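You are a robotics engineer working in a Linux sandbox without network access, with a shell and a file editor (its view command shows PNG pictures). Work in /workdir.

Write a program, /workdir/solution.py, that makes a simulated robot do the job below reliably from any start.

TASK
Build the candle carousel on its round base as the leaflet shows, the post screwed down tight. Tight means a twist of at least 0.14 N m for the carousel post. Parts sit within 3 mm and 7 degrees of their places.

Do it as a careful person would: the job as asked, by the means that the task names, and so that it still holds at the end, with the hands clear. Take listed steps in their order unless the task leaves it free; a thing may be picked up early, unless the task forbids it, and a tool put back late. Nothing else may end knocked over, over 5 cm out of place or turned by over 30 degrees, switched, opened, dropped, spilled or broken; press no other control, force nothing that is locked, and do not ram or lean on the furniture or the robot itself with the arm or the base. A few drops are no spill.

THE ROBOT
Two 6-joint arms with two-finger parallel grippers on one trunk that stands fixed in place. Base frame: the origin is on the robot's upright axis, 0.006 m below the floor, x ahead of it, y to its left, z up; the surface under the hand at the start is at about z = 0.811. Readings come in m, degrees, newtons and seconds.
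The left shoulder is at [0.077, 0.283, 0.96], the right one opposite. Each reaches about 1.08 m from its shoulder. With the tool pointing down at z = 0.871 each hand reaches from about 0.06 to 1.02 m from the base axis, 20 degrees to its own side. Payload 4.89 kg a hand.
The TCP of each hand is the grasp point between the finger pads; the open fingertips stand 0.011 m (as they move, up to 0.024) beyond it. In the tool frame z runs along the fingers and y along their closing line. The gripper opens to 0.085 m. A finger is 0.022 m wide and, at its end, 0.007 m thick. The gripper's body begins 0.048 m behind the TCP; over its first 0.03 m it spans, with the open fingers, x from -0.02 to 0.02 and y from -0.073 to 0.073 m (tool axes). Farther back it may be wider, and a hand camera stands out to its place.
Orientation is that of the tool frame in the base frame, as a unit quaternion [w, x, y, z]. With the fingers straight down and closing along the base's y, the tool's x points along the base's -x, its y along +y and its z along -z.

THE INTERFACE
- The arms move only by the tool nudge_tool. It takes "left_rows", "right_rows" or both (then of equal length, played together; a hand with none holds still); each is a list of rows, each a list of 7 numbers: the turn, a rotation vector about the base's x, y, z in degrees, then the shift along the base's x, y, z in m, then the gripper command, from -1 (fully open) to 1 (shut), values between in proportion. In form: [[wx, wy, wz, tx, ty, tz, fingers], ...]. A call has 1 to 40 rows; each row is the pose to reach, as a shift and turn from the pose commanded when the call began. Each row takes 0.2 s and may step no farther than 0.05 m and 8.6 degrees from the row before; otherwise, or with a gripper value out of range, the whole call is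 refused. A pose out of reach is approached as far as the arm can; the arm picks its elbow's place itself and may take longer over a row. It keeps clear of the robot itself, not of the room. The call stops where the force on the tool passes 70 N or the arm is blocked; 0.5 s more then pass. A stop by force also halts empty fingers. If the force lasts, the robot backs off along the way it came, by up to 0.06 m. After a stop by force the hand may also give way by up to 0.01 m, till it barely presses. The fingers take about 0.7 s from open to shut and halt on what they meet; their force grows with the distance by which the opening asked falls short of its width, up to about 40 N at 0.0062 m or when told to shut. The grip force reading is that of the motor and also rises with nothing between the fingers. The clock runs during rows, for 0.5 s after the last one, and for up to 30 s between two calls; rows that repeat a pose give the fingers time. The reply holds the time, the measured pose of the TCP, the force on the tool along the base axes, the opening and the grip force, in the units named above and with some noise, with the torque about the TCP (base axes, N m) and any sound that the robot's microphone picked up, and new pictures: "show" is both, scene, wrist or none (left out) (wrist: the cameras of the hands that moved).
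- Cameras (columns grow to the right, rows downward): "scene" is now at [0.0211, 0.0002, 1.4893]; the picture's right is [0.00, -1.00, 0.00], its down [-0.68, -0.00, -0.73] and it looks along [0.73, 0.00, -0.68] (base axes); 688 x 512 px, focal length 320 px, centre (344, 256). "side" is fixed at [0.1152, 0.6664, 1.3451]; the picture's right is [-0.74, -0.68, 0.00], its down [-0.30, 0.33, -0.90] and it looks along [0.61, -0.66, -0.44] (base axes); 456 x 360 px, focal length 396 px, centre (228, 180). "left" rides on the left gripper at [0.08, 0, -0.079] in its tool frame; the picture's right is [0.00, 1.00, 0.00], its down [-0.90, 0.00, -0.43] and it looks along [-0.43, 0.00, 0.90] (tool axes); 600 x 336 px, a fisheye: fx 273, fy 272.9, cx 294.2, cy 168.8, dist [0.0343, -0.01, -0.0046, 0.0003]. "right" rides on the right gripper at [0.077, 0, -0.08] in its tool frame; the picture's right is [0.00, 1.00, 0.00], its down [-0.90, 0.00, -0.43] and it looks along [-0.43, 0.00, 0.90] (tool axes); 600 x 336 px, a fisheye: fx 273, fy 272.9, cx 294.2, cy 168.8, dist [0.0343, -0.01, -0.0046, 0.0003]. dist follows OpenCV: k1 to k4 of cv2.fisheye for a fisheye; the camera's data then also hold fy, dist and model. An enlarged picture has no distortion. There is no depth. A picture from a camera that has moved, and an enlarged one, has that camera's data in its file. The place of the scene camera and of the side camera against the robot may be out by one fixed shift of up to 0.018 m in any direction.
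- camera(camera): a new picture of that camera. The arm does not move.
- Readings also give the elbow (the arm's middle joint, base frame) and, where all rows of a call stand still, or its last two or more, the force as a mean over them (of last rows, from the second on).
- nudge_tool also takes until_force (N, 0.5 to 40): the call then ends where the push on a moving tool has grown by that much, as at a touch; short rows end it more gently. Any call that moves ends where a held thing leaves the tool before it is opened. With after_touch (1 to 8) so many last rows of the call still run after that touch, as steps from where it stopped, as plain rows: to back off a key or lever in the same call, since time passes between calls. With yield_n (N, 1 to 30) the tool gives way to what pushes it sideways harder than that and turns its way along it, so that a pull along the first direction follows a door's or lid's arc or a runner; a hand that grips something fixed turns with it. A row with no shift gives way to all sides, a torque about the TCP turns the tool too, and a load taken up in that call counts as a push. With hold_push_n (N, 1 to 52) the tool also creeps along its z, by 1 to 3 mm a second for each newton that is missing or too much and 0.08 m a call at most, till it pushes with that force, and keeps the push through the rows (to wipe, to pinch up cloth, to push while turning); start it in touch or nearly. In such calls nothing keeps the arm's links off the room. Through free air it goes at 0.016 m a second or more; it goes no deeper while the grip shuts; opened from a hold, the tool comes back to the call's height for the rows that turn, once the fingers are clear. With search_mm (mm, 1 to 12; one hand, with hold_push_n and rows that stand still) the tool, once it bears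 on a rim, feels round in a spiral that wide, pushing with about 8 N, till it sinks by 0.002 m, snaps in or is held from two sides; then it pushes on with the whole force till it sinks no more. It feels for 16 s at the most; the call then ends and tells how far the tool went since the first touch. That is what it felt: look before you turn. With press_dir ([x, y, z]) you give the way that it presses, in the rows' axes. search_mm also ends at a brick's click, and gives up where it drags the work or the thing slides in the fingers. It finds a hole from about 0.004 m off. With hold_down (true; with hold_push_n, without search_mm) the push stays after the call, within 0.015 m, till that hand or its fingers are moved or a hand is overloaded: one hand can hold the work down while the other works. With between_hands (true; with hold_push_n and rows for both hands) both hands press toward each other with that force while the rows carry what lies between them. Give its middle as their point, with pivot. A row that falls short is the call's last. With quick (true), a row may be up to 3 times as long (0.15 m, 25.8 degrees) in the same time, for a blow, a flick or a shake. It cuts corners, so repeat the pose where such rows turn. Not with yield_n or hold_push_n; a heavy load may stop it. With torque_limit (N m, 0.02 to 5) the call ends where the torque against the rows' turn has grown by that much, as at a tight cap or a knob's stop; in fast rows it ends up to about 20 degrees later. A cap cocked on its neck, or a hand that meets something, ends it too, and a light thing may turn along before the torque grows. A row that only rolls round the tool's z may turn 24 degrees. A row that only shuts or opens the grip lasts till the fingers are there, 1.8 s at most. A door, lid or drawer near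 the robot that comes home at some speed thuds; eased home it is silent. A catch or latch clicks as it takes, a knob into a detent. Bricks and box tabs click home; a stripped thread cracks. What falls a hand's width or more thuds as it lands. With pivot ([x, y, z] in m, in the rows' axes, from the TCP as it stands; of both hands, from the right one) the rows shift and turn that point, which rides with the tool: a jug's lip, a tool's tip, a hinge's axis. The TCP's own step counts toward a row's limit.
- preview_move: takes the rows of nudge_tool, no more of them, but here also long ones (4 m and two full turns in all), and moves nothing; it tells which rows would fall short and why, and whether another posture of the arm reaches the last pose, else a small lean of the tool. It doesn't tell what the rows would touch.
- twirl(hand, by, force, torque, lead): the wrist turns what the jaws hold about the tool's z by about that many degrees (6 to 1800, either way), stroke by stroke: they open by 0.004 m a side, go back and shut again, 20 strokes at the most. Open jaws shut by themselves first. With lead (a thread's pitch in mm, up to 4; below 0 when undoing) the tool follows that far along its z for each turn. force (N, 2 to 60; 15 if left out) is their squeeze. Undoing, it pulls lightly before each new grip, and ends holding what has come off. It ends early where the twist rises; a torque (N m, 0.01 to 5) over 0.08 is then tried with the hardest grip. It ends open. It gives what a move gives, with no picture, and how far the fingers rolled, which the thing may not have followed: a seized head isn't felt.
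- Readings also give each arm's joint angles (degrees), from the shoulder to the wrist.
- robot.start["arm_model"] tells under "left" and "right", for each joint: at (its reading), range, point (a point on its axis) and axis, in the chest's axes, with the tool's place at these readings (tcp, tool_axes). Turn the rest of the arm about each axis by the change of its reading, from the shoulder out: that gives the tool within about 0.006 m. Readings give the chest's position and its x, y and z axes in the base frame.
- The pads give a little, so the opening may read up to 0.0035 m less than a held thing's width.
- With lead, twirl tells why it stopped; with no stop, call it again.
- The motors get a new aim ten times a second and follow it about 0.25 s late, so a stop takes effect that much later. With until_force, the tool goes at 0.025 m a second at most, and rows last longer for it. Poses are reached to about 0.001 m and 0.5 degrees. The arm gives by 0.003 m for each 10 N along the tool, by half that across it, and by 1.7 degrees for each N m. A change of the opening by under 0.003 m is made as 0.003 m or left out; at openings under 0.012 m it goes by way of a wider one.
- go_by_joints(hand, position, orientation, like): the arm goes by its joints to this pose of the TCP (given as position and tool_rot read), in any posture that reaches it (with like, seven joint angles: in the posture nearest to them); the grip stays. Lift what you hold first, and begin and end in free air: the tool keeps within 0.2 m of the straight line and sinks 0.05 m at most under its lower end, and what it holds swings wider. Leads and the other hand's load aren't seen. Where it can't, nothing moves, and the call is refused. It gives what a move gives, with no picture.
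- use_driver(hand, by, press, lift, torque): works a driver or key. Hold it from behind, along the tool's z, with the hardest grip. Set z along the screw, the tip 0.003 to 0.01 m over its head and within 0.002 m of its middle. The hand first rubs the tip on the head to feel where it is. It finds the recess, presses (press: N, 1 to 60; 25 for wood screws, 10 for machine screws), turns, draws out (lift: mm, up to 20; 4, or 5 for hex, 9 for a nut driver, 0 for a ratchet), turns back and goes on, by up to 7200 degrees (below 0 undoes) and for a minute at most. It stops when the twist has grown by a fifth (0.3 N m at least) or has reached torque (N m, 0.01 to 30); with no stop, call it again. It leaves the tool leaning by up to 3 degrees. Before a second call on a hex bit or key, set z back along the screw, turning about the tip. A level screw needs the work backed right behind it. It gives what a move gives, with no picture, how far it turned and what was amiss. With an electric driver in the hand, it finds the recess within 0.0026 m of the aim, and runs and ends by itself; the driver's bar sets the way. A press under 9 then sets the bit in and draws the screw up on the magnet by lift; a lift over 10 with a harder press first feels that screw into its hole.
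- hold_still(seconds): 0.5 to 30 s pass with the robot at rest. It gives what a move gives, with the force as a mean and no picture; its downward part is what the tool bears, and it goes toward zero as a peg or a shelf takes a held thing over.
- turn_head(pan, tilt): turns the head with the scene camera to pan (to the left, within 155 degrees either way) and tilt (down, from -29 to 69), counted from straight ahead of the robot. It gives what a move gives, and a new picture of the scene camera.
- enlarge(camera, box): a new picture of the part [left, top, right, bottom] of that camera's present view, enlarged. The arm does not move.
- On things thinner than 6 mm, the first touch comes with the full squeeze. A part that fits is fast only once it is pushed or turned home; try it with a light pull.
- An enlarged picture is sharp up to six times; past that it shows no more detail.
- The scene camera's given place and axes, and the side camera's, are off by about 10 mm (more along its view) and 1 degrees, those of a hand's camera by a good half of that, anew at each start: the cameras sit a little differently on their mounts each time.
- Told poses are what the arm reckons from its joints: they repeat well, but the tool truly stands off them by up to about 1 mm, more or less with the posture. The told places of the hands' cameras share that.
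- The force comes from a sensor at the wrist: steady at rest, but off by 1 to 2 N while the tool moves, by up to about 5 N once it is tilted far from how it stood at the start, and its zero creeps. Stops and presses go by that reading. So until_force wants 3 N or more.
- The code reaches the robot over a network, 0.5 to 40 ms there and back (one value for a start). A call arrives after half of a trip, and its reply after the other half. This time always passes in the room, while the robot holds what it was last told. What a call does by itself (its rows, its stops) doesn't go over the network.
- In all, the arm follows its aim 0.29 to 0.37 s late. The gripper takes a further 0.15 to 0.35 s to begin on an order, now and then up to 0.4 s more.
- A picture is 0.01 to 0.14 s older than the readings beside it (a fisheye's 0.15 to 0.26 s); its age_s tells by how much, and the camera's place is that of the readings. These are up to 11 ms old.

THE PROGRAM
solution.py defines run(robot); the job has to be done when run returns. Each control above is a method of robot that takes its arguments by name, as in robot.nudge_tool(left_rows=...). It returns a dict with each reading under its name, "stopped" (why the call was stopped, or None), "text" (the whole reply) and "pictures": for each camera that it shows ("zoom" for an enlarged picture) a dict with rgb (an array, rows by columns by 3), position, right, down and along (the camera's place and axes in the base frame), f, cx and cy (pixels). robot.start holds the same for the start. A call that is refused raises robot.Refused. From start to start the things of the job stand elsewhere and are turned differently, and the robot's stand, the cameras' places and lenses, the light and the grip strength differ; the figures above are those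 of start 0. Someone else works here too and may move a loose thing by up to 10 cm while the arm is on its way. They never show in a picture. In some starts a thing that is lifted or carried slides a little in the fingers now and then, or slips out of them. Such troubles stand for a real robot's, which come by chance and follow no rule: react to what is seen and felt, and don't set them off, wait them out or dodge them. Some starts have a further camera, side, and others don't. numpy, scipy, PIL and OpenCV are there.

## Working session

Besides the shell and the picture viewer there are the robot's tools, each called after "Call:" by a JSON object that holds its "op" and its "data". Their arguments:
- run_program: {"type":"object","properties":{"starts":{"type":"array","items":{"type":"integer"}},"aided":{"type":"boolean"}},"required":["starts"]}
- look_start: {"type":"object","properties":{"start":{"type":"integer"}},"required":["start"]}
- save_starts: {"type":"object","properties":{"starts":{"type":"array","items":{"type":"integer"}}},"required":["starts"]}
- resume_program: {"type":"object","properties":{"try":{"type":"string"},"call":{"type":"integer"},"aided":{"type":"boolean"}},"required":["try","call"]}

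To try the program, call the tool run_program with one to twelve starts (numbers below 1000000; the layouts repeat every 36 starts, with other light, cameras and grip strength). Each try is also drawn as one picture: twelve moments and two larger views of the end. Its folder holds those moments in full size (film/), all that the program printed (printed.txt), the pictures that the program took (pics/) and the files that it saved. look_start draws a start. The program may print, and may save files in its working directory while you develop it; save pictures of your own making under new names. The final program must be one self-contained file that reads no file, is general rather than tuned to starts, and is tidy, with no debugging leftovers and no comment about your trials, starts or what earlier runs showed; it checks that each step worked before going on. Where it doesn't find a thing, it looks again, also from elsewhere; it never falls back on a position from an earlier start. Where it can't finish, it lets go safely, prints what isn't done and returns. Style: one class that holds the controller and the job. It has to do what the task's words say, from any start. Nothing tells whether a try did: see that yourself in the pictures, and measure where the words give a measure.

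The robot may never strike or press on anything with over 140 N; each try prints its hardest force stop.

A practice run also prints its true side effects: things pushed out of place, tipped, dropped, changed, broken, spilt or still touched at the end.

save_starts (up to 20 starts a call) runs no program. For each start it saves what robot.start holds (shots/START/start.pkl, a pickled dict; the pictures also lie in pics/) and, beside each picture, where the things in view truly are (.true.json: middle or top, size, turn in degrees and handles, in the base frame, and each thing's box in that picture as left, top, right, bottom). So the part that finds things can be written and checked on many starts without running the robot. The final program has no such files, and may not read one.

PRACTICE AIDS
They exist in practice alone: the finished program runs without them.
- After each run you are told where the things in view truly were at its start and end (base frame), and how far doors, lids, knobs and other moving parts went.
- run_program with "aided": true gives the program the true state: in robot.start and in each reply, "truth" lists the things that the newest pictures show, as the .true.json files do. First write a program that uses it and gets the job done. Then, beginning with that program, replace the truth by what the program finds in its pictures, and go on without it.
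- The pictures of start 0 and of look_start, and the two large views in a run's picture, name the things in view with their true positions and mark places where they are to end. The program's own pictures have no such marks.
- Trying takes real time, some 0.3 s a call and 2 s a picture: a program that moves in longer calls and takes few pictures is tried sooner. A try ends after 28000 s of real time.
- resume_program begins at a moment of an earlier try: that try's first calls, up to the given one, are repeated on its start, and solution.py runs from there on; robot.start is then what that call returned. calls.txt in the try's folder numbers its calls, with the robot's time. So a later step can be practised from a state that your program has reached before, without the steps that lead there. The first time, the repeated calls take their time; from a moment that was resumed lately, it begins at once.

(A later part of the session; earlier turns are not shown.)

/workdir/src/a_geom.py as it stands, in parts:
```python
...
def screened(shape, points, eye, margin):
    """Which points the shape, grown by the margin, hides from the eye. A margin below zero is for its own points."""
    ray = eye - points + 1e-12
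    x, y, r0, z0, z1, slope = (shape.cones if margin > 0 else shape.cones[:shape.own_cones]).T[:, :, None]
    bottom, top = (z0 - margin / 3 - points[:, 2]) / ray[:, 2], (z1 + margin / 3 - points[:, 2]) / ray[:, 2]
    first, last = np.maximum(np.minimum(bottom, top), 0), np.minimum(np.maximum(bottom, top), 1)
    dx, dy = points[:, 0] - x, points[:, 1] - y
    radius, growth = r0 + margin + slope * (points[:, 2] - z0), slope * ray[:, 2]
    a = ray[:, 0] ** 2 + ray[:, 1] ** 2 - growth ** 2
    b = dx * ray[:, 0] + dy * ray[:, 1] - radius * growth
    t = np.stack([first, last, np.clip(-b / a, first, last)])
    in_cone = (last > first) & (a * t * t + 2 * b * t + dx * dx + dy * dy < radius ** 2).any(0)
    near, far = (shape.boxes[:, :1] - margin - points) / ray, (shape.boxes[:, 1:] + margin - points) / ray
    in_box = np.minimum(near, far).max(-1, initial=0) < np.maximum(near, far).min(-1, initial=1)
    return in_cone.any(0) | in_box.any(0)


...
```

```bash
        except self.robot.Refused as refusal:
            raise Trouble(f'{control} was refused: {refusal}') from refusal
        if 'left_position' in reply:
            self.readings = reply
            for hand, load in self.load.items():
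                if load:
                    load.pose = self.tool(hand) @ load.in_hand
        return reply

    def rows(self, hand, poses):
        start, fingers = self.tool(hand), 1 - 2 * self.opening[hand] / FULL_OPENING
        return [np.r_[turn_of(pose @ inverse(start)) / DEG, (pose - start)[:3, 3], fingers].tolist() for pose in poses]

    def move(self, hand, *goals, step=0.035, turn_step=6.5 * DEG, rest=0, **guard):
        """Takes the tool through the goals in straight lines. False if it was stopped on the way."""
        for goal in goals:
            for _ in range(12):
                poses = between(hand, self.tool(hand), goal, step, turn_step) + [goal] * rest * (goal is goals[-1])
                rows = list(itertools.takewhile(lambda row: length(row[:3]) < 125, self.rows(hand, poses[:40])))
                if self.call('nudge_tool', **{f'{hand}_rows': rows}, **guard)['stopped']:
                    return False
                if len(rows) == len(poses):
                    break
        return True

    def settle(self, hand, goal, point):
        """Creeps onto the pose until the point, which rides with the tool, is where the pose has it."""
        for _ in range(4):
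            if length(apply(self.tool(hand) @ inverse(goal), point) - point) < 0.25 * MM:
                return
            self.move(hand, goal, step=5 * MM, turn_step=2 * DEG, rest=1)

    def set_fingers(self, hand, opening):
        if opening != self.opening[hand]:
            self.opening[hand] = opening
            self.call('nudge_tool', **{f'{hand}_rows': self.rows(hand, [self.tool(hand)] * 2)})

    def gaps(self, hand, tool, cloud, opening, load=None):
        """The room round fingers and load, round the gripper and round the arm at a pose; None if out of reach."""
        joints = posture(hand, tool)
        if joints is None:
            return None
        things = arm_bodies(joints, tool, opening) + ([moved(load, tool @ load.in_hand)] if load else [])
        room = [min(gap_to(thing, cloud, 0.05), (thing.shape.skin @ thing.pose[2, :3]).min() + thing.pose[2, 3]
                    - self.table) for thing in things]
        return np.array([min(room[:1] + room[7:]), room[1] - 3 * MM, min(room[2:7]) - 12 * MM])

    def room(self, hand, tool, cloud):
        gaps = self.gaps(hand, tool, cloud, self.width(hand), self.load[hand])
        return -np.inf if gaps is None else gaps.min()

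    def routes(self, hand, goal):
        """Ways to the goal, shortest first: straight, or up, across and down, also drawn back toward the shoulder."""
        def raised(tool, height, back):
            load = self.load[hand]
            lowest = skin_of(self.arm(hand, tool)[:2] + ([moved(load, tool @ load.in_hand)] if load else []))[:, 2].min()
            inward = heading(bearing(shoulder_of(hand) - tool[:3, 3]))
            return frame(max(self.table + height - lowest, 0) * UP + back * inward) @ tool

        start = self.tool(hand)
        ways = [[goal]] if length((goal - start)[:2, 3]) < 0.05 else []
        for height, *backs in itertools.product((0.05, 0.1, 0.14, 0.19, 0.25, 0.31), *[(0, 0.07, 0.16)] * 2):
            stops = [start, raised(start, height, backs[0]), raised(goal, height, backs[1]), goal]
            ways.append([b for a, b in itertools.pairwise(stops) if np.abs(b - a).max() > 1e-6] or [goal])
        return sorted(ways, key=lambda way: sum(length((b - a)[:3, 3]) for a, b in itertools.pairwise([start, *way])))

    def best_route(self, hand, goal):
        """The shortest way with ample room, or else the roomiest; and its room."""
        start, cloud = self.tool(hand), self.obstacles([self.load[hand]], self.arm(OTHER[hand]))
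        ample = min(0.028, self.room(hand, start, cloud), self.room(hand, goal, cloud)) - 3 * MM
        best, best_room = None, -np.inf
        for way in self.routes(hand, goal):
            poses = [pose for leg in itertools.pairwise([start, *way]) for pose in between(hand, *leg, 0.02, 8 * DEG)]
            least = np.inf
            for pose in poses[2::3] + poses[1::3] + poses[::3]:
                least = min(least, self.room(hand, pose, cloud))
                if least <= best_room + MM:
                    break
            else:
                best, best_room = way, least
            if best_room > max(ample, 2 * MM):
                break
        return best, best_room

    def travel(self, hand, goal):
        if np.abs(goal - self.tool(hand)).max() < 0.004:
            return
        way, room = self.best_route(hand, goal)
        if room < 12 * MM and self.make_room(hand, [*(way or ()), goal]):
            way, room = self.best_route(hand, goal)
        if room < 0:
            raise Trouble(f'the {hand} hand has no free way')
        if not self.move(hand, *way, rest=2) or length((goal - self.tool(hand))[:3, 3]) > 5 * MM:
            raise Trouble(f'the {hand} hand did not arrive: {self.readings["stopped"]}')

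    def make_room(self, hand, tools):
        """Parks the other arm if it is idle and near this one at any of the poses. True if it did."""
        other = OTHER[hand]
        cloud = skin_of(self.arm(other))
        if other in self.engaged or self.is_parked(other) or min(self.room(hand, t, cloud) for t in tools) > 0.03:
            return False
        way, room = self.best_route(other, self.parking(other))
        return room > 0 and self.move(other, *way)

    @staticmethod
    def parking(hand):
        return frame((0.40, 0.45 * SIDE[hand], 1.2)) @ tool_frame(np.pi, 0)

    def is_parked(self, hand):
        return length((self.tool(hand) - self.parking(hand))[:3, 3]) < 0.01

    def park(self):
        for hand in HANDS:
            if not self.is_parked(hand):
                self.travel(hand, self.parking(hand))

    # ------------------------------------------------------------------------------------------------ looking

    def pixels(self, camera, points):
        lens, local = self.lenses[camera], apply(inverse(self.eye(camera)), points)
        angle = np.arctan2(np.hypot(local[:, 0], local[:, 1]), local[:, 2])
        radius = angle * (1 + lens['dist'][0] * angle ** 2) if camera in HANDS else np.tan(np.minimum(angle, 1.5))
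        return lens['f'] * radius[:, None] * unit(local[:, :2]) + (lens['cx'], lens['cy'])

    def look(self, camera, points, margin):
        """An enlarged view that takes in the points and a margin round them."""
        around = margin * np.vstack([np.eye(3), -np.eye(3)]) @ self.eye(camera)[:3, :3].T
        pixels = self.pixels(camera, (np.reshape(points, (-1, 1, 3)) + around).reshape(-1, 3))
        size = np.array(self.lenses[camera]['rgb'].shape[1::-1])
        low, high = np.clip([pixels.min(0), pixels.max(0)], 0, size)
        half = np.maximum((high - low) / 2, 42)
        middle = np.clip((low + high) / 2, half, size - half)
        box = [int(round(edge)) for edge in (*(middle - half), *(middle + half))]
        return make_view(self.call('enlarge', camera=camera, box=box)['pictures']['zoom'], self.correction[camera])

    def measure(self, views, things, *freedoms, screens=()):
        """Finds joined things near their guessed pose, within ever wider freedoms. False if they are not there."""
        guesses, screens = [thing.pose for thing in things], [*screens, *self.screens(things)]
        best, poses = 0.0, guesses
        for free in freedoms:
            for thing, guess in zip(things, guesses):
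                thing.pose = guess
            search(views, things, free, screens)
            share = fit(views, [(things, np.maximum(free / 2, freedom(1, 1, 0.7)))], screens)[0]
            quality = share * min(1.0, 0.4 + shows_colour(views, things[0], screens))
            if quality > max(best, 0.42):
                best, poses = quality, [thing.pose for thing in things]
            if best > 0.62:
                break
        for thing, pose in zip(things, poses):
            thing.pose = pose
        return best

    def viewpoint(self, hand, target, azimuth, lean, distance):
        tool = tool_frame(azimuth, lean)
        return frame(target - apply(self.eye(hand, tool), distance * UP)) @ tool

    def face(self, hand, target, azimuth, lean, distance):
        """Takes a hand's camera to the free viewpoint that is most like the one asked for (angles in degrees)."""
        cloud = self.obstacles()
        for more, farther, aside in sorted(lattice((0, 10, -10, 20), (0, 0.05, 0.1), (0, 20, -20, 40, -40)),
                                           key=lambda change: np.abs(change) @ (1, 150, 0.4)):
            tool = self.viewpoint(hand, target, (azimuth + aside) * DEG, (lean + more) * DEG, distance + farther)
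            if self.room(hand, tool, cloud) > 0.035:
                return self.travel(hand, tool)
        raise Trouble(f'the {hand} camera has no place to look from')

    def lookouts(self):
        """Cameras with their views of the table: the head's, and then, for as long as asked, the hands'."""
        self.park()
        (near, right), (far, left) = TABLE_NEAR, TABLE_FAR
        yield 'scene', [self.look('scene', lattice((near, far), half, (self.table, self.table + 0.05)), 0.0)
                        for half in ((right, 0.0), (0.0, left))]
        for hand, y in (('left', 0.12), ('left', 0.42), ('right', -0.12), ('right', -0.42)):
            spot = np.array([(near + far) / 2, y, self.table])
            self.set_fingers(hand, FULL_OPENING)
            self.face(hand, spot, 180, -10, 0.48)
            yield hand, [self.look(hand, spot, 0.3)]

    def guesses(self, views, kind, attitudes):
        """Likely poses of a thing on the table, best first, without those that known things account for."""
        step = SEARCH_STEP.get(kind, 8) * MM
        spots = lattice(*(np.arange(a - 0.05, b + 0.1, step) for a, b in zip(TABLE_NEAR, TABLE_FAR)), [self.table])
        tried = []
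        for guess in detect(views, kind, attitudes, spots, step):
            known = [*tried, *self.parts(), *(thing for thing in self.furniture if thing.kind == 'leaflet')]
            places = apply(guess.pose, np.vstack(list(guess.shape.paint.values())))
            if in_sight(places, views[0].pose[:3, 3], known).mean() > 0.55:
                tried.append(moved(guess, guess.pose))
                yield guess

    def find(self, camera, views, kind, count):
        """Yields up to so many things of a kind, standing or lying, each confirmed in a closer picture."""
        shape = SHAPES[kind]
        turn_step = 1.5 * SEARCH_STEP[kind] * MM / shape.high[0]
        turns = np.arange(0, 2 * np.pi / shape.symmetry, turn_step) if shape.symmetry else [0]
        standing = [rise(RACK_FLOOR * (kind in RACKED)) @ spin(turn) for turn in turns]
        lying = [spin(turn) @ frame(height * MM * UP, (0, tilt * DEG, 0)) for tilt, height in LYING.get(kind, ())
                 for turn in np.arange(0, 2 * np.pi, 12 * MM / shape.high[2])]
        upright = [freedom(8, 1, 0, 10 * bool(shape.symmetry))] + [freedom(10, 2, 13)] * (kind == 'tree')
        for attitudes, freedoms in ((standing, upright), (lying, [freedom(8, 2, 9)])):
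            for guess in itertools.islice(self.guesses(views, kind, attitudes), count + 2 if count else 0):
                guess.view = self.look(camera, skin_of([guess]), 0.02)
                if self.measure([guess.view], [guess], *freedoms, screens=holder_of(guess)):
                    yield guess
                    count -= 1
                    if not count:
                        return

    def missing(self, kind):
        return len(LEAFLET[kind].seats) - sum(thing.kind == kind for thing in self.parts())

    def take_stock(self, wanted):
        """Finds what stands on the table, looking from further places until the wanted kinds are all there."""
        self.loose = []
        for camera, views in self.lookouts():
            if not self.built:
                self.built = list(self.find(camera, views, 'base', 1))
            elif camera == 'scene':
                self.find_carousel(camera)
            if not self.furniture:
                for kind in FURNITURE:
                    best = self.guesses(views, kind, [spin(turn) for turn in steps(30 * DEG, 3 * DEG)])
                    self.furniture += [thing for thing in itertools.islice(best, 1) if thing.score > 0.25]
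            for kind in ('fan wheel', 'platform', 'candle', 'tree', 'post', 'sleeve'):
                for part in self.find(camera, views, kind, self.missing(kind)):
                    self.loose.append(part)
                    self.furniture += holder_of(part)
            if self.built and not any(self.missing(kind) for kind in wanted):
                return

    def find_carousel(self, camera):
        """Measures the base again, which may have been pushed some way."""
        base = self.built[0]
        if not self.measure([self.look(camera, skin_of([base]), 0.02)], self.fixed_to('base'), freedom(10, 2, 0, 10)):
            view = self.look(camera, skin_of([base]), 0.12)
            search([view], self.built, freedom(120, 0, 0, 45), self.screens(self.built))
            view = self.look(camera, skin_of([base]), 0.02)
            if not self.measure([view], self.fixed_to('base'), freedom(10, 2, 0, 10)):
                raise Trouble('the base is not to be seen')
        self.follow(base)

    def sight_base(self, camera, doubt):
        """The base as one view alone shows it, with the view."""
        base = self.built[0]
        view = self.look(camera, skin_of([base]), doubt * MM)
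        if not self.measure([view], [base], freedom(doubt, doubt / 2, 0, 8), freedom(2 * doubt, doubt, 0, 45)):
            raise Trouble(f'the {camera} camera does not show the base')
        fit([view], [([base], freedom(20, 20, 5, 5))], self.screens([base]))
        return view

    def calibrate(self, hand):
        """Finds how the hand's camera truly sits, from four views of the base."""
        base, side = self.built[0], SIDE[hand]
        cameras, sightings, residual = [], [], 0.0
        for (aside, lean), doubt in zip(((0, 0), (65, 22), (-60, 0), (0, 32)), (50, 25, 15, 15)):
            self.face(hand, middle_of(base), 180 - side * aside, lean, 0.28)
            view = self.sight_base(hand, doubt)
            cameras.append(view.pose @ inverse(self.correction[hand]))
            sightings.append(cameras[-1] @ inverse(view.pose) @ base.pose)
            self.correction[hand], base.pose, residual = hand_eye(cameras, sightings)
        if residual > 0.7 * MM:
            self.correction[hand] = np.eye(4)
            raise Trouble(f'the views of the {hand} camera disagree')

    def get_bearings(self):
        self.furniture, self.built = [], []
        self.take_stock(())
        if not self.built:
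            raise Trouble('the base is not to be found')
        base = self.built[0]
        view = self.sight_base('scene', 20)
        base_to_camera = inverse(base.pose) @ view.pose
        self.calibrate('right')
        self.calibrate('left')
        self.correction['scene'] = inverse(told_pose(self.lenses['scene'])) @ base.pose @ base_to_camera
        self.table, self.furniture = base.pose[2, 3], []
        self.take_stock(LEAFLET)

    def watch(self, hand, target, work):
        """Takes an idle hand's camera to where it sees the target while the other hand is at the work poses."""
        arms = [thing for tool in work for thing in self.arm(OTHER[hand], tool)]
        cloud, middle = self.obstacles(more=arms), apply(self.built[0].pose, 0.11 * UP)
        spots = target + lattice(*[(-0.012, 0.012)] * 2, (0.002, 0.02))
        own_ray = unit(self.eye(OTHER[hand], work[0])[:3, 3] - target)

        def merit(tool):
            eye = self.eye(hand, tool)
            if angle_between(eye[:3, 2], unit(middle - eye[:3, 3])) > 8 * DEG or self.room(hand, tool, cloud) < 0.03:
                return -np.inf
            ray = eye[:3, 3] - target
            effort = length((tool - self.tool(hand))[:3, 3])
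            return (2 * in_sight(spots, eye[:3, 3], [*arms[:7], *self.built]).mean() - 2 * length(ray)
                    + min(length(np.cross(unit(ray), own_ray)), 0.8) - 0.3 * (effort > 0) - 0.3 * effort)

        tools = [self.viewpoint(hand, middle, *place) for place in lattice(AROUND, (20 * DEG, 38 * DEG), (0.34, 0.42))]
        best = max([self.tool(hand), *tools], key=merit)
        if merit(best) == -np.inf:
            self.travel(hand, self.parking(hand))
            return 'scene'
        self.set_fingers(hand, FULL_OPENING)
        self.travel(hand, best)
        return hand

    # ----------------------------------------------------------------------------------------------- gripping

    def awkwardness(self, hand, tool, opening, cloud, headroom=0.0):
        """How cramped a pose is, where the hand must also back off and rise by the headroom; infinite if it can't."""
        joints = [posture(hand, pose) for pose in (tool, tool @ rise(-STAND_OFF), rise(headroom) @ tool)]
        gaps = self.gaps(hand, tool, cloud, opening) if all(joints) else None
        if gaps is None or gaps.min() < MM:
            return np.inf
        strain = max(max(abs(each.roll) - 110 * DEG, 0) + max(each.span - 0.77, 0) / 0.04 for each in joints)
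        return 3 * (np.maximum(1 - gaps / (0.006, 0.018, 0.035), 0) ** 2).sum() + strain + 0.1 * abs(joints[0].roll)

    def best_turn(self, hand, place, grip, opening, cloud, headroom, turns=AROUND):
        """The least awkward turn of a grip round the place's axis: its awkwardness, and the turned grip."""
        costs = [self.awkwardness(hand, place @ spin(turn) @ grip, opening, cloud, headroom) for turn in turns]
        return min(costs), spin(turns[int(np.argmin(costs))]) @ grip

    def approach(self, hand, thing, grip, opening):
        """Brings the open fingers round a thing, after a last look at it from close by."""
        self.make_room(hand, [thing.pose @ grip])
        self.set_fingers(hand, opening)
        self.travel(hand, thing.pose @ grip @ rise(-STAND_OFF))
        if thing in self.built:
            self.find_carousel(hand)
        else:
            view = self.look(hand, skin_of([thing]), 0.018)
            turn, loose = 8 * bool(thing.shape.symmetry), thing.kind == 'tree' or tilt_of(thing) > 20 * DEG
            if not self.measure([view], [thing], freedom(7, 2, 5 * loose, turn), freedom(16, 4, 12 * loose, 2 * turn)):
                raise Trouble(f'the {thing.kind} is not where it was')
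        goal = thing.pose @ grip
        if length((goal @ rise(-STAND_OFF) - self.tool(hand))[:3, 3]) > 0.035:
            raise Trouble(f'the {thing.kind} has been moved')
        self.engaged.add(hand)
        self.move(hand, goal @ rise(-STAND_OFF))
        if self.move(hand, goal @ rise(-6 * MM), step=5 * MM, until_force=5):
            if self.move(hand, goal, step=1.5 * MM, until_force=5):
                return
        if length((goal - self.tool(hand))[:3, 3]) > 4 * MM:
            raise Trouble(f'the fingers met something on their way round the {thing.kind}')
        self.move(hand, rise(1.5 * MM) @ self.tool(hand))

    def holds(self, hand, width):
        return -5 * MM < self.width(hand) - width < 2.5 * MM and self.width(hand) > 1.5 * MM

    def clasp(self, hand, width):
        self.set_fingers(hand, 0.0)
        if not self.holds(hand, width):
            raise Trouble(f'the {hand} hand did not get its grip')

    def release(self, hand, opening):
        self.load[hand] = None
        self.set_fingers(hand, opening)
        self.move(hand, self.tool(hand) @ rise(-STAND_OFF), step=0.012, rest=2)
        self.engaged.discard(hand)

    def let_go(self):
        for hand in list(self.engaged):
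            self.release(hand, max(self.opening[hand], self.width(hand) + 0.013))

    # ------------------------------------------------------------------------------------------------ building

    def free_seats(self, kind):
        """The seats that are left for a kind of part, the farthest first."""
        step = LEAFLET[kind]
        seats = [seat for seat in step.seats if not any(thing.seat is seat for thing in self.built[1:])]
        return sorted(seats, key=lambda seat: -length((self.piece(step.carrier).pose @ seat)[:3, 3] - shoulder_of('left')))

    def plan(self, kind):
        """Chooses the part, seat, hand and grip that are least awkward for the next part of a kind."""
        step, cloud = LEAFLET[kind], self.obstacles()
        carrier, opening = self.piece(step.carrier), step.handle.opening
        best = Record(cost=np.inf)
        for (rank, grip), hand in itertools.product(enumerate(step.handle.grips), HANDS):
            if 0.15 * rank > best.cost:
                break
            for part in (thing for thing in self.loose if thing.kind == kind):
                level = AROUND + bearing(part.pose[2, :3])
                take, turned_grip = self.best_turn(hand, part.pose, grip, opening, cloud, 0.05, level)
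                take += 0.15 * rank + 0.5 * length(middle_of(part) - shoulder_of(hand))
                for order, seat in enumerate(self.free_seats(kind)):
                    if take + 0.6 * order < best.cost:
                        put = self.best_turn(hand, carrier.pose @ seat, grip, opening, cloud, step.entry + 0.03)[0]
                        if take + 0.6 * order + put < best.cost:
                            best = Record(cost=take + 0.6 * order + put, part=part, seat=seat, hand=hand,
                                          grip=turned_grip)
        if best.cost == np.inf:
            raise Trouble(f'there is no {kind} that a hand can take')
        return best

    def pick_up(self, hand, part, grip):
        place = LEAFLET[part.kind].handle
        self.approach(hand, part, grip, place.opening)
        self.clasp(hand, place.width)
        part.in_hand, self.load[hand] = inverse(self.tool(hand)) @ part.pose, part
        self.move(hand, rise(0.045) @ self.tool(hand), step=8 * MM)
        self.check_load(hand)

    def check_load(self, hand):
        part = self.load[hand]
        if self.width(hand) < 1.5 * MM:
            self.load[hand] = None
            raise Trouble(f'the {part.kind} slipped out of the fingers')

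    def over(self, hand, seat, height):
        """The tool pose that has the held part in line with the seat, so high above it."""
        part = self.load[hand]
        upright = frame(apply(seat, height * UP), swing(part.pose[:3, 2], seat[:3, 2]))
        return upright @ frame(-part.pose[:3, 3]) @ self.tool(hand)

    def compare(self, hand, observer, part, carrier):
        """Measures a part and its carrier against each other, from two sides."""
        group = self.fixed_to(carrier.kind)
        views = [self.look(hand, skin_of([part]), 0.045), self.look(observer, skin_of([part, *group]), 0.012)]
        if not self.measure(views, group, freedom(4, 1, 0, 4), freedom(15, 3, 0, 180 / carrier.shape.symmetry)):
            raise Trouble(f'the {carrier.kind} is not where it was')
        self.follow(carrier)
        turn = 3 * bool(part.shape.symmetry)
        if not self.measure(views, [part], freedom(3.5, 3, 2, turn), freedom(14, 12, 14, turn)):
            raise Trouble(f'the {part.kind} is not where it should be')
        fit(views, [([part], freedom(2, 2, 2, turn)), (group, freedom(2, 2, 1, 2))], self.screens([part, *group]))
        self.follow(carrier)

    def line_up(self, hand, observer, carrier, seat, entry):
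        """Brings the held part to just above where it meets its carrier, looking again after any larger correction."""
        part = self.load[hand]
        for _ in range(4):
            self.compare(hand, observer, part, carrier)
            part.in_hand = inverse(self.tool(hand)) @ part.pose
            place = carrier.pose @ seat
            off = inverse(place) @ part.pose
            goal = self.over(hand, place, entry + 3 * MM)
            if length(off[:2, 3]) > 2 * MM:
                self.move(hand, self.over(hand, place, max(off[2, 3], entry + 8 * MM)), step=5 * MM, turn_step=3 * DEG)
            self.settle(hand, goal, apply(place, entry * UP))
            self.check_load(hand)
            if length(off[:2, 3]) < MM and length(off[:2, 2]) < DEG and off[2, 3] < entry + 10 * MM:
                return

    def lower(self, hand, place, entry):
        """Lowers the held part by touch. Gives the height above its seat at which it came to bear."""
        legs = [(entry - 4 * MM, 0.8 * MM, 4), (4 * MM, 3 * MM, 6), (-6 * MM, 0.8 * MM, 4)]
        for height, step, force in legs if entry > 0.012 else legs[2:]:
            if not self.move(hand, self.over(hand, place, height), step=step, until_force=force):
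                break
        self.check_load(hand)
        return (inverse(place) @ self.load[hand].pose)[2, 3]

    def insert(self, hand, seat):
        """Carries the held part to its seat and lowers it home. Gives the camera that watches."""
        part = self.load[hand]
        step = LEAFLET[part.kind]
        carrier, hover = self.piece(step.carrier), step.entry + 0.02
        place = carrier.pose @ seat
        cost, grip = self.best_turn(hand, place, inverse(part.in_hand), step.handle.opening, self.obstacles([part]), hover)
        if cost == np.inf:
            raise Trouble(f'the {part.kind} cannot be seated as it is held')
        work = [place @ rise(hover) @ grip, place @ grip, place @ grip @ rise(-STAND_OFF)]
        self.make_room(hand, work)
        self.travel(hand, work[0])
        observer = self.watch(OTHER[hand], apply(place, step.entry * UP), work)
        for _ in range(3):
            self.line_up(hand, observer, carrier, seat, step.entry)
            if self.lower(hand, carrier.pose @ seat, step.entry) < 2 * MM:
                return observer
            self.move(hand, self.over(hand, carrier.pose @ seat, step.entry + 8 * MM), step=5 * MM, rest=2)
        raise Trouble(f'the {part.kind} does not go home')

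    def add(self, kind):
        """Puts one more part of a kind in its place."""
        step, plan = LEAFLET[kind], self.plan(kind)
        part, carrier = plan.part, self.piece(step.carrier)
        self.pick_up(plan.hand, part, plan.grip)
        observer = self.insert(plan.hand, plan.seat)
        self.release(plan.hand, step.handle.opening)
        self.compare(plan.hand, observer, part, carrier)
        off = inverse(carrier.pose @ plan.seat) @ part.pose
        if length(off[:3, 3]) > 2.5 * MM or length(off[:2, 2]) > 6 * DEG:
            raise Trouble(f'the {kind} does not sit in its place')
        part.carrier, part.seat, part.turn = carrier, plan.seat, bearing(off[:3, 0])
        self.loose.remove(part)
        self.built.append(part)

    def run_down(self):
        """Spins the post down its thread by the top of its rod."""
        post, top, cloud = self.piece('post'), LEAFLET['post'].handle, self.obstacles()
        options = [(*self.best_turn(hand, post.pose, top.grips[0], top.opening, cloud, 0), hand) for hand in HANDS]
        _, grip, hand = min(options, key=lambda option: option[0] + length((self.tool(option[2]) - post.pose)[:2, 3]))
        self.make_room(hand, [post.pose @ spin(turn) @ grip for turn in steps(120 * DEG, 30 * DEG)])
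        self.approach(hand, post, grip, top.opening)
        self.clasp(hand, top.width)
        self.move(hand, self.tool(hand) @ spin(80 * DEG), hold_push_n=4)
        left = THREAD_DEGREES - 80
        while left > 6:
            reply = self.call('twirl', hand=hand, by=left, force=40, lead=THREAD_PITCH_MM)
            left = 0 if reply['stopped'] else left - max(reply['fingers rolled'], 60)
        self.release(hand, top.opening)
        post.seat = rise(24 * MM)
        self.follow(post.carrier)

    def twist(self, hand, post):
        """The torque on the hand about the post's axis, as a mean of several readings."""
        torques = []
        for _ in range(4):
            reply = self.call('hold_still', seconds=0.5)
            lever = (self.tool(hand) - post.pose)[:3, 3]
            torques.append(reply[f'{hand}_torque'] + np.cross(lever, reply[f'{hand}_mean force']))
        return np.mean(torques, 0) @ post.pose[:3, 2]

    def plan_tightening(self, stroke):
        """A grip on the post's foot with room for the stroke, and one on a cup for the other hand."""
        base, post, cloud = self.built[0], self.piece('post'), self.obstacles()
        options = []
        for hand, grip, turn in itertools.product(HANDS, FOOT.grips, AROUND):
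            sweep = [post.pose @ spin(turn - share * stroke) @ grip for share in (0, 0.5, 1)]
            cost = max(self.awkwardness(hand, tool, FOOT.opening, cloud) for tool in sweep)
            options.append(Record(cost=cost + SIDE[hand] * sweep[1][1, 2], hand=hand, grip=spin(turn) @ grip, sweep=sweep))
        for option in sorted(options, key=lambda option: option.cost)[:8]:
            poses = option.sweep + [tool @ rise(-STAND_OFF) for tool in option.sweep]
            cloud = self.obstacles(more=[thing for tool in poses for thing in self.arm(option.hand, tool)])
            cost, option.cup_grip = min(((cost, cup.at @ grip) for cup in CUP_HANDLES for each in cup.grips for cost, grip in
                                         [self.best_turn(OTHER[option.hand], base.pose @ cup.at, each, cup.opening, cloud, 0,
                                                         AROUND[::2])]), key=lambda pair: pair[0])
            if option.cost + cost < np.inf:
                return option
        raise Trouble('the hands have no room to tighten the post')

    def tighten(self):
        """Turns the post by its thick foot, with the base held by a cup, until the twist is enough."""
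        base, post, stroke = self.built[0], self.piece('post'), 55 * DEG
        plan = self.plan_tightening(stroke)
        hand, helper, cup = plan.hand, OTHER[plan.hand], CUP_HANDLES[0]
        self.approach(helper, base, plan.cup_grip, cup.opening)
        self.clasp(helper, cup.width)
        self.approach(hand, post, plan.grip, FOOT.opening)
        for _ in range(int(1.2 * THREAD_DEGREES * DEG / stroke)):
            self.clasp(hand, FOOT.width)
            self.move(hand, post.pose @ spin(-stroke) @ plan.grip, turn_step=1.5 * DEG, torque_limit=TWIST_AIM)
            loaded = self.twist(hand, post)
            self.set_fingers(hand, FOOT.opening)
            if loaded - self.twist(hand, post) > TWIST_ENOUGH:
                self.release(hand, FOOT.opening)
                self.release(helper, cup.opening)
                return
            self.move(hand, post.pose @ plan.grip)
        raise Trouble('the post does not come tight')

    def persist(self, action, *arguments):
        """Does a step, and after any trouble lets go, looks at the table afresh and tries again."""
        for attempt in range(ATTEMPTS):
            try:
                if attempt and action != self.get_bearings:
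                    self.take_stock(arguments)
                return action(*arguments)
            except Trouble as trouble:
                print(f'Trouble: {trouble}.')
                self.let_go()
        raise Trouble('too many attempts')

    def build(self):
        for hand in HANDS:
            self.move(hand, frame((-0.03, 0, 0.1)) @ self.tool(hand))
        self.persist(self.get_bearings)
        for kind, step in LEAFLET.items():
            for _ in step.seats:
                self.persist(self.add, kind)
            if kind == 'post':
                self.persist(self.run_down)
                self.persist(self.tighten)
        self.park()


def run(robot):
    CarouselBuilder(robot).build()
EOF
cat > dev/hooks.py <<'EOF'


# ======== development hooks (not part of the final program)
import os, time, pickle, traceback
np.set_printoptions(precision=2, suppress=True, linewidth=200)
_LOG = [None]; _N = [0]; _B = [None]; _LAST = {}
def log(*a):
    if _LOG[0] is None: _LOG[0] = open('log.txt', 'w')
    print('%6.1f c%d' % (_B[0].readings['clock'], _B[0].ncalls), *a, file=_LOG[0], flush=True)
def desc(p): return f"{np.round(p[:3,3]*1000,1)} t{np.round(np.arcsin(np.clip(p[:2,2],-1,1))/DEG,1)} y{bearing(p[:3,0])/DEG:.0f}"
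def tdesc(p): return f"{np.round(p[:3,3]*1000)} lean {angle_between(-p[:3,2],UP)/DEG:.0f}@{bearing(-p[:3,2])/DEG:.0f} cam@{bearing(p[:3,0])/DEG:.0f}"
def _overlay(views, things, screens, tag):
    ims = []
    for view in views:
        im = view.rgb.astype(np.uint8).copy()
        for t in things:
            for q in drawn(view, t.pose, *outline(t, view.pose[:3,3], [*screens, *(o for o in things if o is not t)]))[1]:
                cv2.circle(im, tuple(np.int32(np.round(np.clip(q,-99,2000)*8))), 7, (0,255,255), -1, cv2.LINE_AA, 3)
        ims.append(np.pad(im, ((0, max(0,700-im.shape[0])), (0,0), (0,0)))[:max(v.size[1] for v in views)])
    _N[0] += 1
    cv2.imwrite('o%03d_%s.jpg' % (_N[0], tag.replace(' ','')), np.hstack(ims)[:,:,::-1])
    return _N[0]
_fit = fit
def fit(views, groups, screens, **k):
    r = _fit(views, groups, screens, **k)
    things = [t for g,_ in groups for t in g]
    n = _overlay(views, things, screens, things[0].kind)
    log('     fit o%03d' % n, ' | '.join(f"{g[0].kind} {desc(g[0].pose)} share {s:.2f} col {shows_colour(views,g[0],screens):.2f}" + (f" det {g[0].score:.2f}" if hasattr(g[0],'score') and g[0] not in _B[0].parts() else '') for (g,_),s in zip(groups,r)))
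    return r
_hand_eye = hand_eye
def hand_eye(c, s):
    r = _hand_eye(c, s)
    if len(c) > 3: log('   handeye', r[0][:3,3]*1000, turn_of(r[0])/DEG, 'res %.2f' % (r[2]*1000), desc(r[1]))
    return r
class Dev(CarouselBuilder):
    ncalls = 0
    def call(self, control, **a):
        self.ncalls += 1
        r = super().call(control, **a)
        extra = [l for l in r['text'].split('\n') if any(w in l for w in ('sound','heard','thud','click','crack','microphone'))]
        if r.get('stopped') and 'as much as was asked' not in r['stopped'] or extra: log('   !', control, r.get('stopped'), extra)
        if control == 'twirl': log('   twirl', r['fingers rolled'], r['strokes'], tdesc(self.tool(a['hand'])))
        return r
    def plan(self, kind):
        self.snap(kind)
        t = time.process_time(); p = super().plan(kind)
        log('PLAN', kind, p.hand, 'cost %.2f' % p.cost, 'take', tdesc(p.part.pose @ p.grip), 'cpu %.1f' % (time.process_time()-t)); return p
    def snap(self, tag):
        state = {k: v for k, v in vars(self).items() if k not in ('robot', 'readings')}
        def plain(x, memo):
            if isinstance(x, Record):
                if id(x) not in memo:
                    memo[id(x)] = d = {'__rec__': 1}
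                    d.update({k: plain(v, memo) for k, v in vars(x).items() if k not in ('shape', 'fields', 'tone')})
                return memo[id(x)]
            if isinstance(x, list): return [plain(v, memo) for v in x]
            if isinstance(x, dict): return {k: plain(v, memo) for k, v in x.items()}
            if isinstance(x, np.ndarray) and x.ndim == 3 and x.dtype == np.float32: return x.astype(np.uint8)
            return x
        if SNAP: pickle.dump(plain({**state, 'readings': {k: v for k, v in self.readings.items() if k != 'pictures'}}, {}), open('snap%d.pkl' % self.ncalls, 'wb'))
    def best_route(self, hand, goal):
        t = time.process_time(); w, r = super().best_route(hand, goal)
        log('   route', hand, tdesc(goal), 'legs', w and len(w), 'room %.0f' % (r*1000), 'cpu %.1f' % (time.process_time()-t)); return w, r
    def clasp(self, hand, width):
        try: super().clasp(hand, width)
        finally: log('  clasp', hand, 'w %.1f of %.1f' % (self.width(hand)*1000, width*1000), self.readings[hand+'_gripper_force'], self.readings[hand+'_wrist_force'])
    def compare(self, hand, observer, part, carrier):
        before = inverse(self.tool(hand)) @ part.pose
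        r = super().compare(hand, observer, part, carrier)
        off = min((inverse(carrier.pose @ s) @ part.pose for s in LEAFLET[part.kind].seats), key=lambda o: length(o[:2,3]))
        log('  COMPARE', part.kind, 'held' if self.load[hand] else 'FREE', 'off', desc(off), 'inhand change', desc(inverse(before) @ inverse(self.tool(hand)) @ part.pose))
        return r
    def lower(self, hand, place, entry):
        r = super().lower(hand, place, entry)
        log('  LOWER', self.load[hand].kind, 'bears at %.1f' % (r*1000), desc(inverse(place) @ self.load[hand].pose), self.readings[hand+'_wrist_force'], bool(self.readings['stopped'])); return r
    def twist(self, hand, post):
        r = super().twist(hand, post); log('  TWIST %.3f' % r, tdesc(self.tool(hand))); return r
    def take_stock(self, wanted):
        t = time.process_time(); log('STOCK', wanted and list(wanted)[:1]); super().take_stock(wanted)
        log('STOCK done cpu %.1f' % (time.process_time()-t), {k: self.missing(k) for k in LEAFLET if self.missing(k)}, [(f.kind, desc(f.pose), round(float(f.score),2)) for f in self.furniture if f.kind != 'holder'])
    def let_go(self):
        log('TROUBLE', traceback.format_exc().strip().split('\n')[-1]); self.snap('trouble')
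        self.troubles = getattr(self, 'troubles', 0) + 1
        self.robot.camera(camera='scene'); self.ncalls += 1
        if self.troubles > MAXT: raise SystemError('too many troubles')
        super().let_go()
SNAP, MAXT = True, 0
def run(robot):
    b = _B[0] = Dev(robot); t = time.time()
    try: b.build()
    except SystemError: print('ABORT')
    finally:
        log('END real %.0f cpu %.0f' % (time.time()-t, time.process_time()), [x.kind for x in b.built]); print(len(b.built), 'built; troubles', getattr(b, 'troubles', 0))
EOF
cat > mk.sh <<'EOF'
#!/bin/bash
cd /workdir
if [ "$1" = final ]; then cat src/a_geom.py src/b_vision.py src/c_job.py > solution.py
else cat src/a_geom.py src/b_vision.py src/c_job.py dev/hooks.py $2 > solution.py; echo "MAXT = ${1:-0}" >> solution.py; fi
python -c "import solution" && rm -rf __pycache__
EOF
chmod +x mk.sh; ./mk.sh 0; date
```

```text
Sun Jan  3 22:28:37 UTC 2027
```

Call:
{"op": "run_program", "data": {"starts": [0], "aided": true}}

```text
start 0: the program ran to its end; ended at 24 s after 22 calls; force stops 0; side effects: none; picture: runs/011_start0/film.png
truly, at the start (base frame, m): carousel base middle [0.599, 0.04, 0.831], turned -179.0 degrees; carousel platform middle [0.614, -0.373, 0.822], turned 175.0 degrees; toy fir tree middle [0.568, 0.252, 0.843], turned 154.0 degrees; toy fir tree middle [0.631, 0.194, 0.843], turned -139.0 degrees; toy fir tree middle [0.753, 0.296, 0.841], turned -76.0 degrees; carousel sleeve middle [0.827, 0.136, 0.866], turned -90.0 degrees; carousel fan wheel middle [0.607, -0.186, 0.831], turned -93.0 degrees; short red candle middle [0.827, 0.336, 0.855], turned -90.0 degrees; short red candle middle [0.827, 0.286, 0.855], turned -90.0 degrees; short red candle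 middle [0.827, 0.236, 0.855], turned -90.0 degrees; short red candle middle [0.827, 0.186, 0.855], turned -90.0 degrees; carousel post middle [0.768, 0.422, 0.903], turned -72.0 degrees; slow waltzes record middle [0.593, 0.429, 0.812], turned 3.0 degrees; candle carousel leaflet middle [0.813, -0.122, 0.943], turned -89.0 degrees; harbor songs record middle [0.603, 0.229, 0.812], turned 33.0 degrees; tonearm middle [0.697, 0.625, 0.922], turned to 0.0 degrees (shut 0.0, open 39.0)
truly, at the end (base frame, m): carousel base middle [0.599, 0.04, 0.831], turned -179.0 degrees; carousel platform middle [0.614, -0.373, 0.822], turned 175.0 degrees; toy fir tree middle [0.568, 0.252, 0.843], turned 154.0 degrees; toy fir tree middle [0.631, 0.194, 0.843], turned -139.0 degrees; toy fir tree middle [0.753, 0.296, 0.841], turned -76.0 degrees; carousel sleeve middle [0.827, 0.136, 0.866], turned -90.0 degrees; carousel fan wheel middle [0.607, -0.186, 0.831], turned -93.0 degrees; short red candle middle [0.827, 0.336, 0.855], turned -90.0 degrees; short red candle middle [0.827, 0.286, 0.855], turned -90.0 degrees; short red candle middle [0.827, 0.236, 0.855], turned -90.0 degrees; short red candle middle [0.827, 0.186, 0.855], turned -90.0 degrees; carousel post middle [0.768, 0.422, 0.903], turned -72.0 degrees; harbor songs record middle [0.603, 0.229, 0.812], turned 33.0 degrees; candle carousel leaflet middle [0.813, -0.122, 0.943], turned -89.0 degrees; tonearm needle middle [0.553, 0.62, 0.915], slid to 0.0001 (shut 0.0, open 0.012); sideboard top right drawer middle [0.622, -0.065, 0.659], slid to 0.0 (shut 0.0, open 0.29)
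truly, parts that move: tonearm turns from 0 (shut) to 39 (open) degrees: 0 at the start, 0 to 0 on the way, 0 at the end; tonearm needle slides from 0 (shut) to 12 (open) mm: 0.1 at the start, 0.1 to 0.1 on the way, 0.1 at the end; record player volume knob turns from 0 (shut) to 200 (open) degrees: 0 at the start, 0 to 0 on the way, 0 at the end; sideboard top right drawer slides from 0 (shut) to 290 (open) mm: 0 at the start, 0 to 0 on the way, 0 at the end
Trouble: the right camera does not show the base.
ABORT
1 built; troubles 1
```

```bash
cd /workdir; cut -c1-200 runs/011_start0/log.txt; ls runs/011_start0 | tr '\n' ' '
```

```text
   2.6 c2 STOCK ()
   2.6 c2    route left [ 400.  450. 1200.] lean 0@-90 cam@180 legs 1 room 38 cpu 0.0
   5.4 c3    route right [ 400. -450. 1200.] lean 0@-90 cam@180 legs 1 room 38 cpu 0.0
   8.7 c7      fit o001 base [604.2  42.7 816.6] t[ 0.6 -0.2] y1 share 0.86 col 0.91 det 0.35
   8.7 c8      fit o002 fan wheel [ 617.7 -184.5  810.9] t[ 0.5 -0. ] y43 share 0.84 col 0.79 det 0.54
   8.7 c9      fit o003 platform [ 622.5 -371.   812.5] t[ 0.3 -0. ] y85 share 0.86 col 0.86 det 0.56
   8.7 c10      fit o004 candle [839.  292.2 814.9] t[ 0.1 -0.4] y0 share 0.82 col 0.94 det 0.62
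   8.7 c11      fit o005 candle [836.1 341.5 816.9] t[ 0.1 -0.4] y0 share 0.81 col 0.94 det 0.62
   8.7 c12      fit o006 candle [839.1 191.2 814.8] t[ 0.1 -0.2] y0 share 0.81 col 0.94 det 0.62
   8.7 c13      fit o007 candle [837.6 241.2 815.9] t[ 0.1 -0.3] y0 share 0.84 col 0.94 det 0.61
   8.7 c14      fit o008 tree [760.6 300.9 811.7] t[ 1. -0.] y0 share 0.84 col 0.95 det 0.56
   8.7 c15      fit o009 tree [579.  257.6 811.7] t[ 1.2 -0.1] y0 share 0.82 col 0.95 det 0.45
   8.7 c16      fit o010 tree [641.9 198.9 811.9] t[ 0.7 -0.1] y0 share 0.79 col 0.95 det 0.42
   8.7 c17      fit o011 post [776.6 427.7 811.3] t[ 0.2 -0.4] y-0 share 0.89 col 0.84 det 0.71
   8.7 c18      fit o012 sleeve [836.7 140.7 816.8] t[ 0.3 -0.3] y0 share 0.84 col 0.85 det 0.50
   8.7 c18 STOCK done cpu 11.3 {} [('leaflet', '[ 725.6 -123.1  810. ] t[0. 0.] y3', 0.27), ('record player', '[498.8 568.7 810. ] t[0. 0.] y3', 0.66), ('phone', '[670. 706. 810.] t[0. 0.] y-6', 0.58)
   8.7 c19      fit o013 base [603.7  42.6 817.2] t[ 0.7 -0.2] y1 share 0.86 col 0.91
   8.7 c19      fit o014 base [603.7  42.6 817.2] t[ 0.7 -0.2] y1 share 0.86 col 0.91
   8.7 c19    route right [ 561.   43. 1011.] lean 0@-90 cam@180 legs 1 room 38 cpu 0.1
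  24.2 c21      fit o015 base [543.7 -17.3 782.3] t[ 0.7 -0.2] y-13 share 0.00 col 0.50
  24.2 c21      fit o016 base [493.7 -67.3 757.3] t[ 0.7 -0.2] y-51 share 0.00 col 0.50
  24.2 c21 TROUBLE <run_path>.Trouble: the right camera does not show the base
  24.2 c22 END real 28 cpu 12 ['base']
calls.txt film film.png log.txt o001_base.jpg o002_fanwheel.jpg o003_platform.jpg o004_candle.jpg o005_candle.jpg o006_candle.jpg o007_candle.jpg o008_tree.jpg o009_tree.jpg o010_tree.jpg o011_post.jpg o012_sleeve.jpg o013_base.jpg o014_base.jpg o015_base.jpg o016_base.jpg pics printed.txt snap21.pkl solution.py 
```

```bash
cd /workdir && python - <<'EOF'
p='src/a_geom.py'; s=open(p).read()
s=s.replace("    ray = eye - points + 1e-12\n","    ray = 0.8 * (eye - points) + 1e-12  # ends short of the camera's own housing\n")
open(p,'w').write(s)
p='src/c_job.py'; s=open(p).read()
s=s.replace("*(thing for thing in self.furniture if thing.kind == 'leaflet')]","*(thing for thing in self.furniture if thing.kind != 'holder')]")
open(p,'w').write(s)
EOF
./mk.sh 0
```

```text
(no output)
```

Call:
{"op": "run_program", "data": {"starts": [0], "aided": true}}

```text
start 0: the program ran to its end; ended at 232 s after 107 calls; force stops 0; side effects: cc base is still touched; picture: runs/012_start0/film.png
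truly, at the start (base frame, m): carousel base middle [0.599, 0.04, 0.831], turned -179.0 degrees; carousel platform middle [0.614, -0.373, 0.822], turned 175.0 degrees; toy fir tree middle [0.568, 0.252, 0.843], turned 154.0 degrees; toy fir tree middle [0.631, 0.194, 0.843], turned -139.0 degrees; toy fir tree middle [0.753, 0.296, 0.841], turned -76.0 degrees; carousel sleeve middle [0.827, 0.136, 0.866], turned -90.0 degrees; carousel fan wheel middle [0.607, -0.186, 0.831], turned -93.0 degrees; short red candle middle [0.827, 0.336, 0.855], turned -90.0 degrees; short red candle middle [0.827, 0.286, 0.855], turned -90.0 degrees; short red candle middle [0.827, 0.236, 0.855], turned -90.0 degrees; short red candle middle [0.827, 0.186, 0.855], turned -90.0 degrees; carousel post middle [0.768, 0.422, 0.903], turned -72.0 degrees; slow waltzes record middle [0.593, 0.429, 0.812], turned 3.0 degrees; candle carousel leaflet middle [0.813, -0.122, 0.943], turned -89.0 degrees; harbor songs record middle [0.603, 0.229, 0.812], turned 33.0 degrees; tonearm middle [0.697, 0.625, 0.922], turned to 0.0 degrees (shut 0.0, open 39.0)
truly, at the end (base frame, m): carousel base middle [0.597, 0.041, 0.831], turned 177.0 degrees; carousel platform middle [0.614, -0.373, 0.822], turned 175.0 degrees; toy fir tree middle [0.568, 0.252, 0.843], turned 154.0 degrees; toy fir tree middle [0.631, 0.194, 0.843], turned -139.0 degrees; toy fir tree middle [0.753, 0.296, 0.841], turned -76.0 degrees; carousel sleeve middle [0.827, 0.136, 0.866], turned -90.0 degrees; carousel fan wheel middle [0.607, -0.186, 0.831], turned -93.0 degrees; short red candle middle [0.827, 0.336, 0.855], turned -90.0 degrees; short red candle middle [0.827, 0.286, 0.855], turned -90.0 degrees; short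 red candle middle [0.827, 0.236, 0.855], turned -90.0 degrees; short red candle middle [0.827, 0.186, 0.855], turned -90.0 degrees; carousel post middle [0.597, 0.041, 0.927], turned -56.0 degrees; harbor songs record middle [0.603, 0.229, 0.812], turned 33.0 degrees; candle block middle [0.827, 0.236, 0.823], turned -90.0 degrees; candle carousel leaflet middle [0.813, -0.122, 0.943], turned -89.0 degrees; sideboard top right drawer middle [0.622, -0.065, 0.659], slid to 0.0 (shut 0.0, open 0.29)
truly, parts that move: tonearm turns from 0 (shut) to 39 (open) degrees: 0 at the start, 0 to 0 on the way, 0 at the end; tonearm needle slides from 0 (shut) to 12 (open) mm: 0.1 at the start, 0.1 to 0.1 on the way, 0.1 at the end; record player volume knob turns from 0 (shut) to 200 (open) degrees: 0 at the start, 0 to 0 on the way, 0 at the end; sideboard top right drawer slides from 0 (shut) to 290 (open) mm: 0 at the start, 0 to 0 on the way, 0 at the end
Trouble: the base is not to be seen.
ABORT
2 built; troubles 1
```

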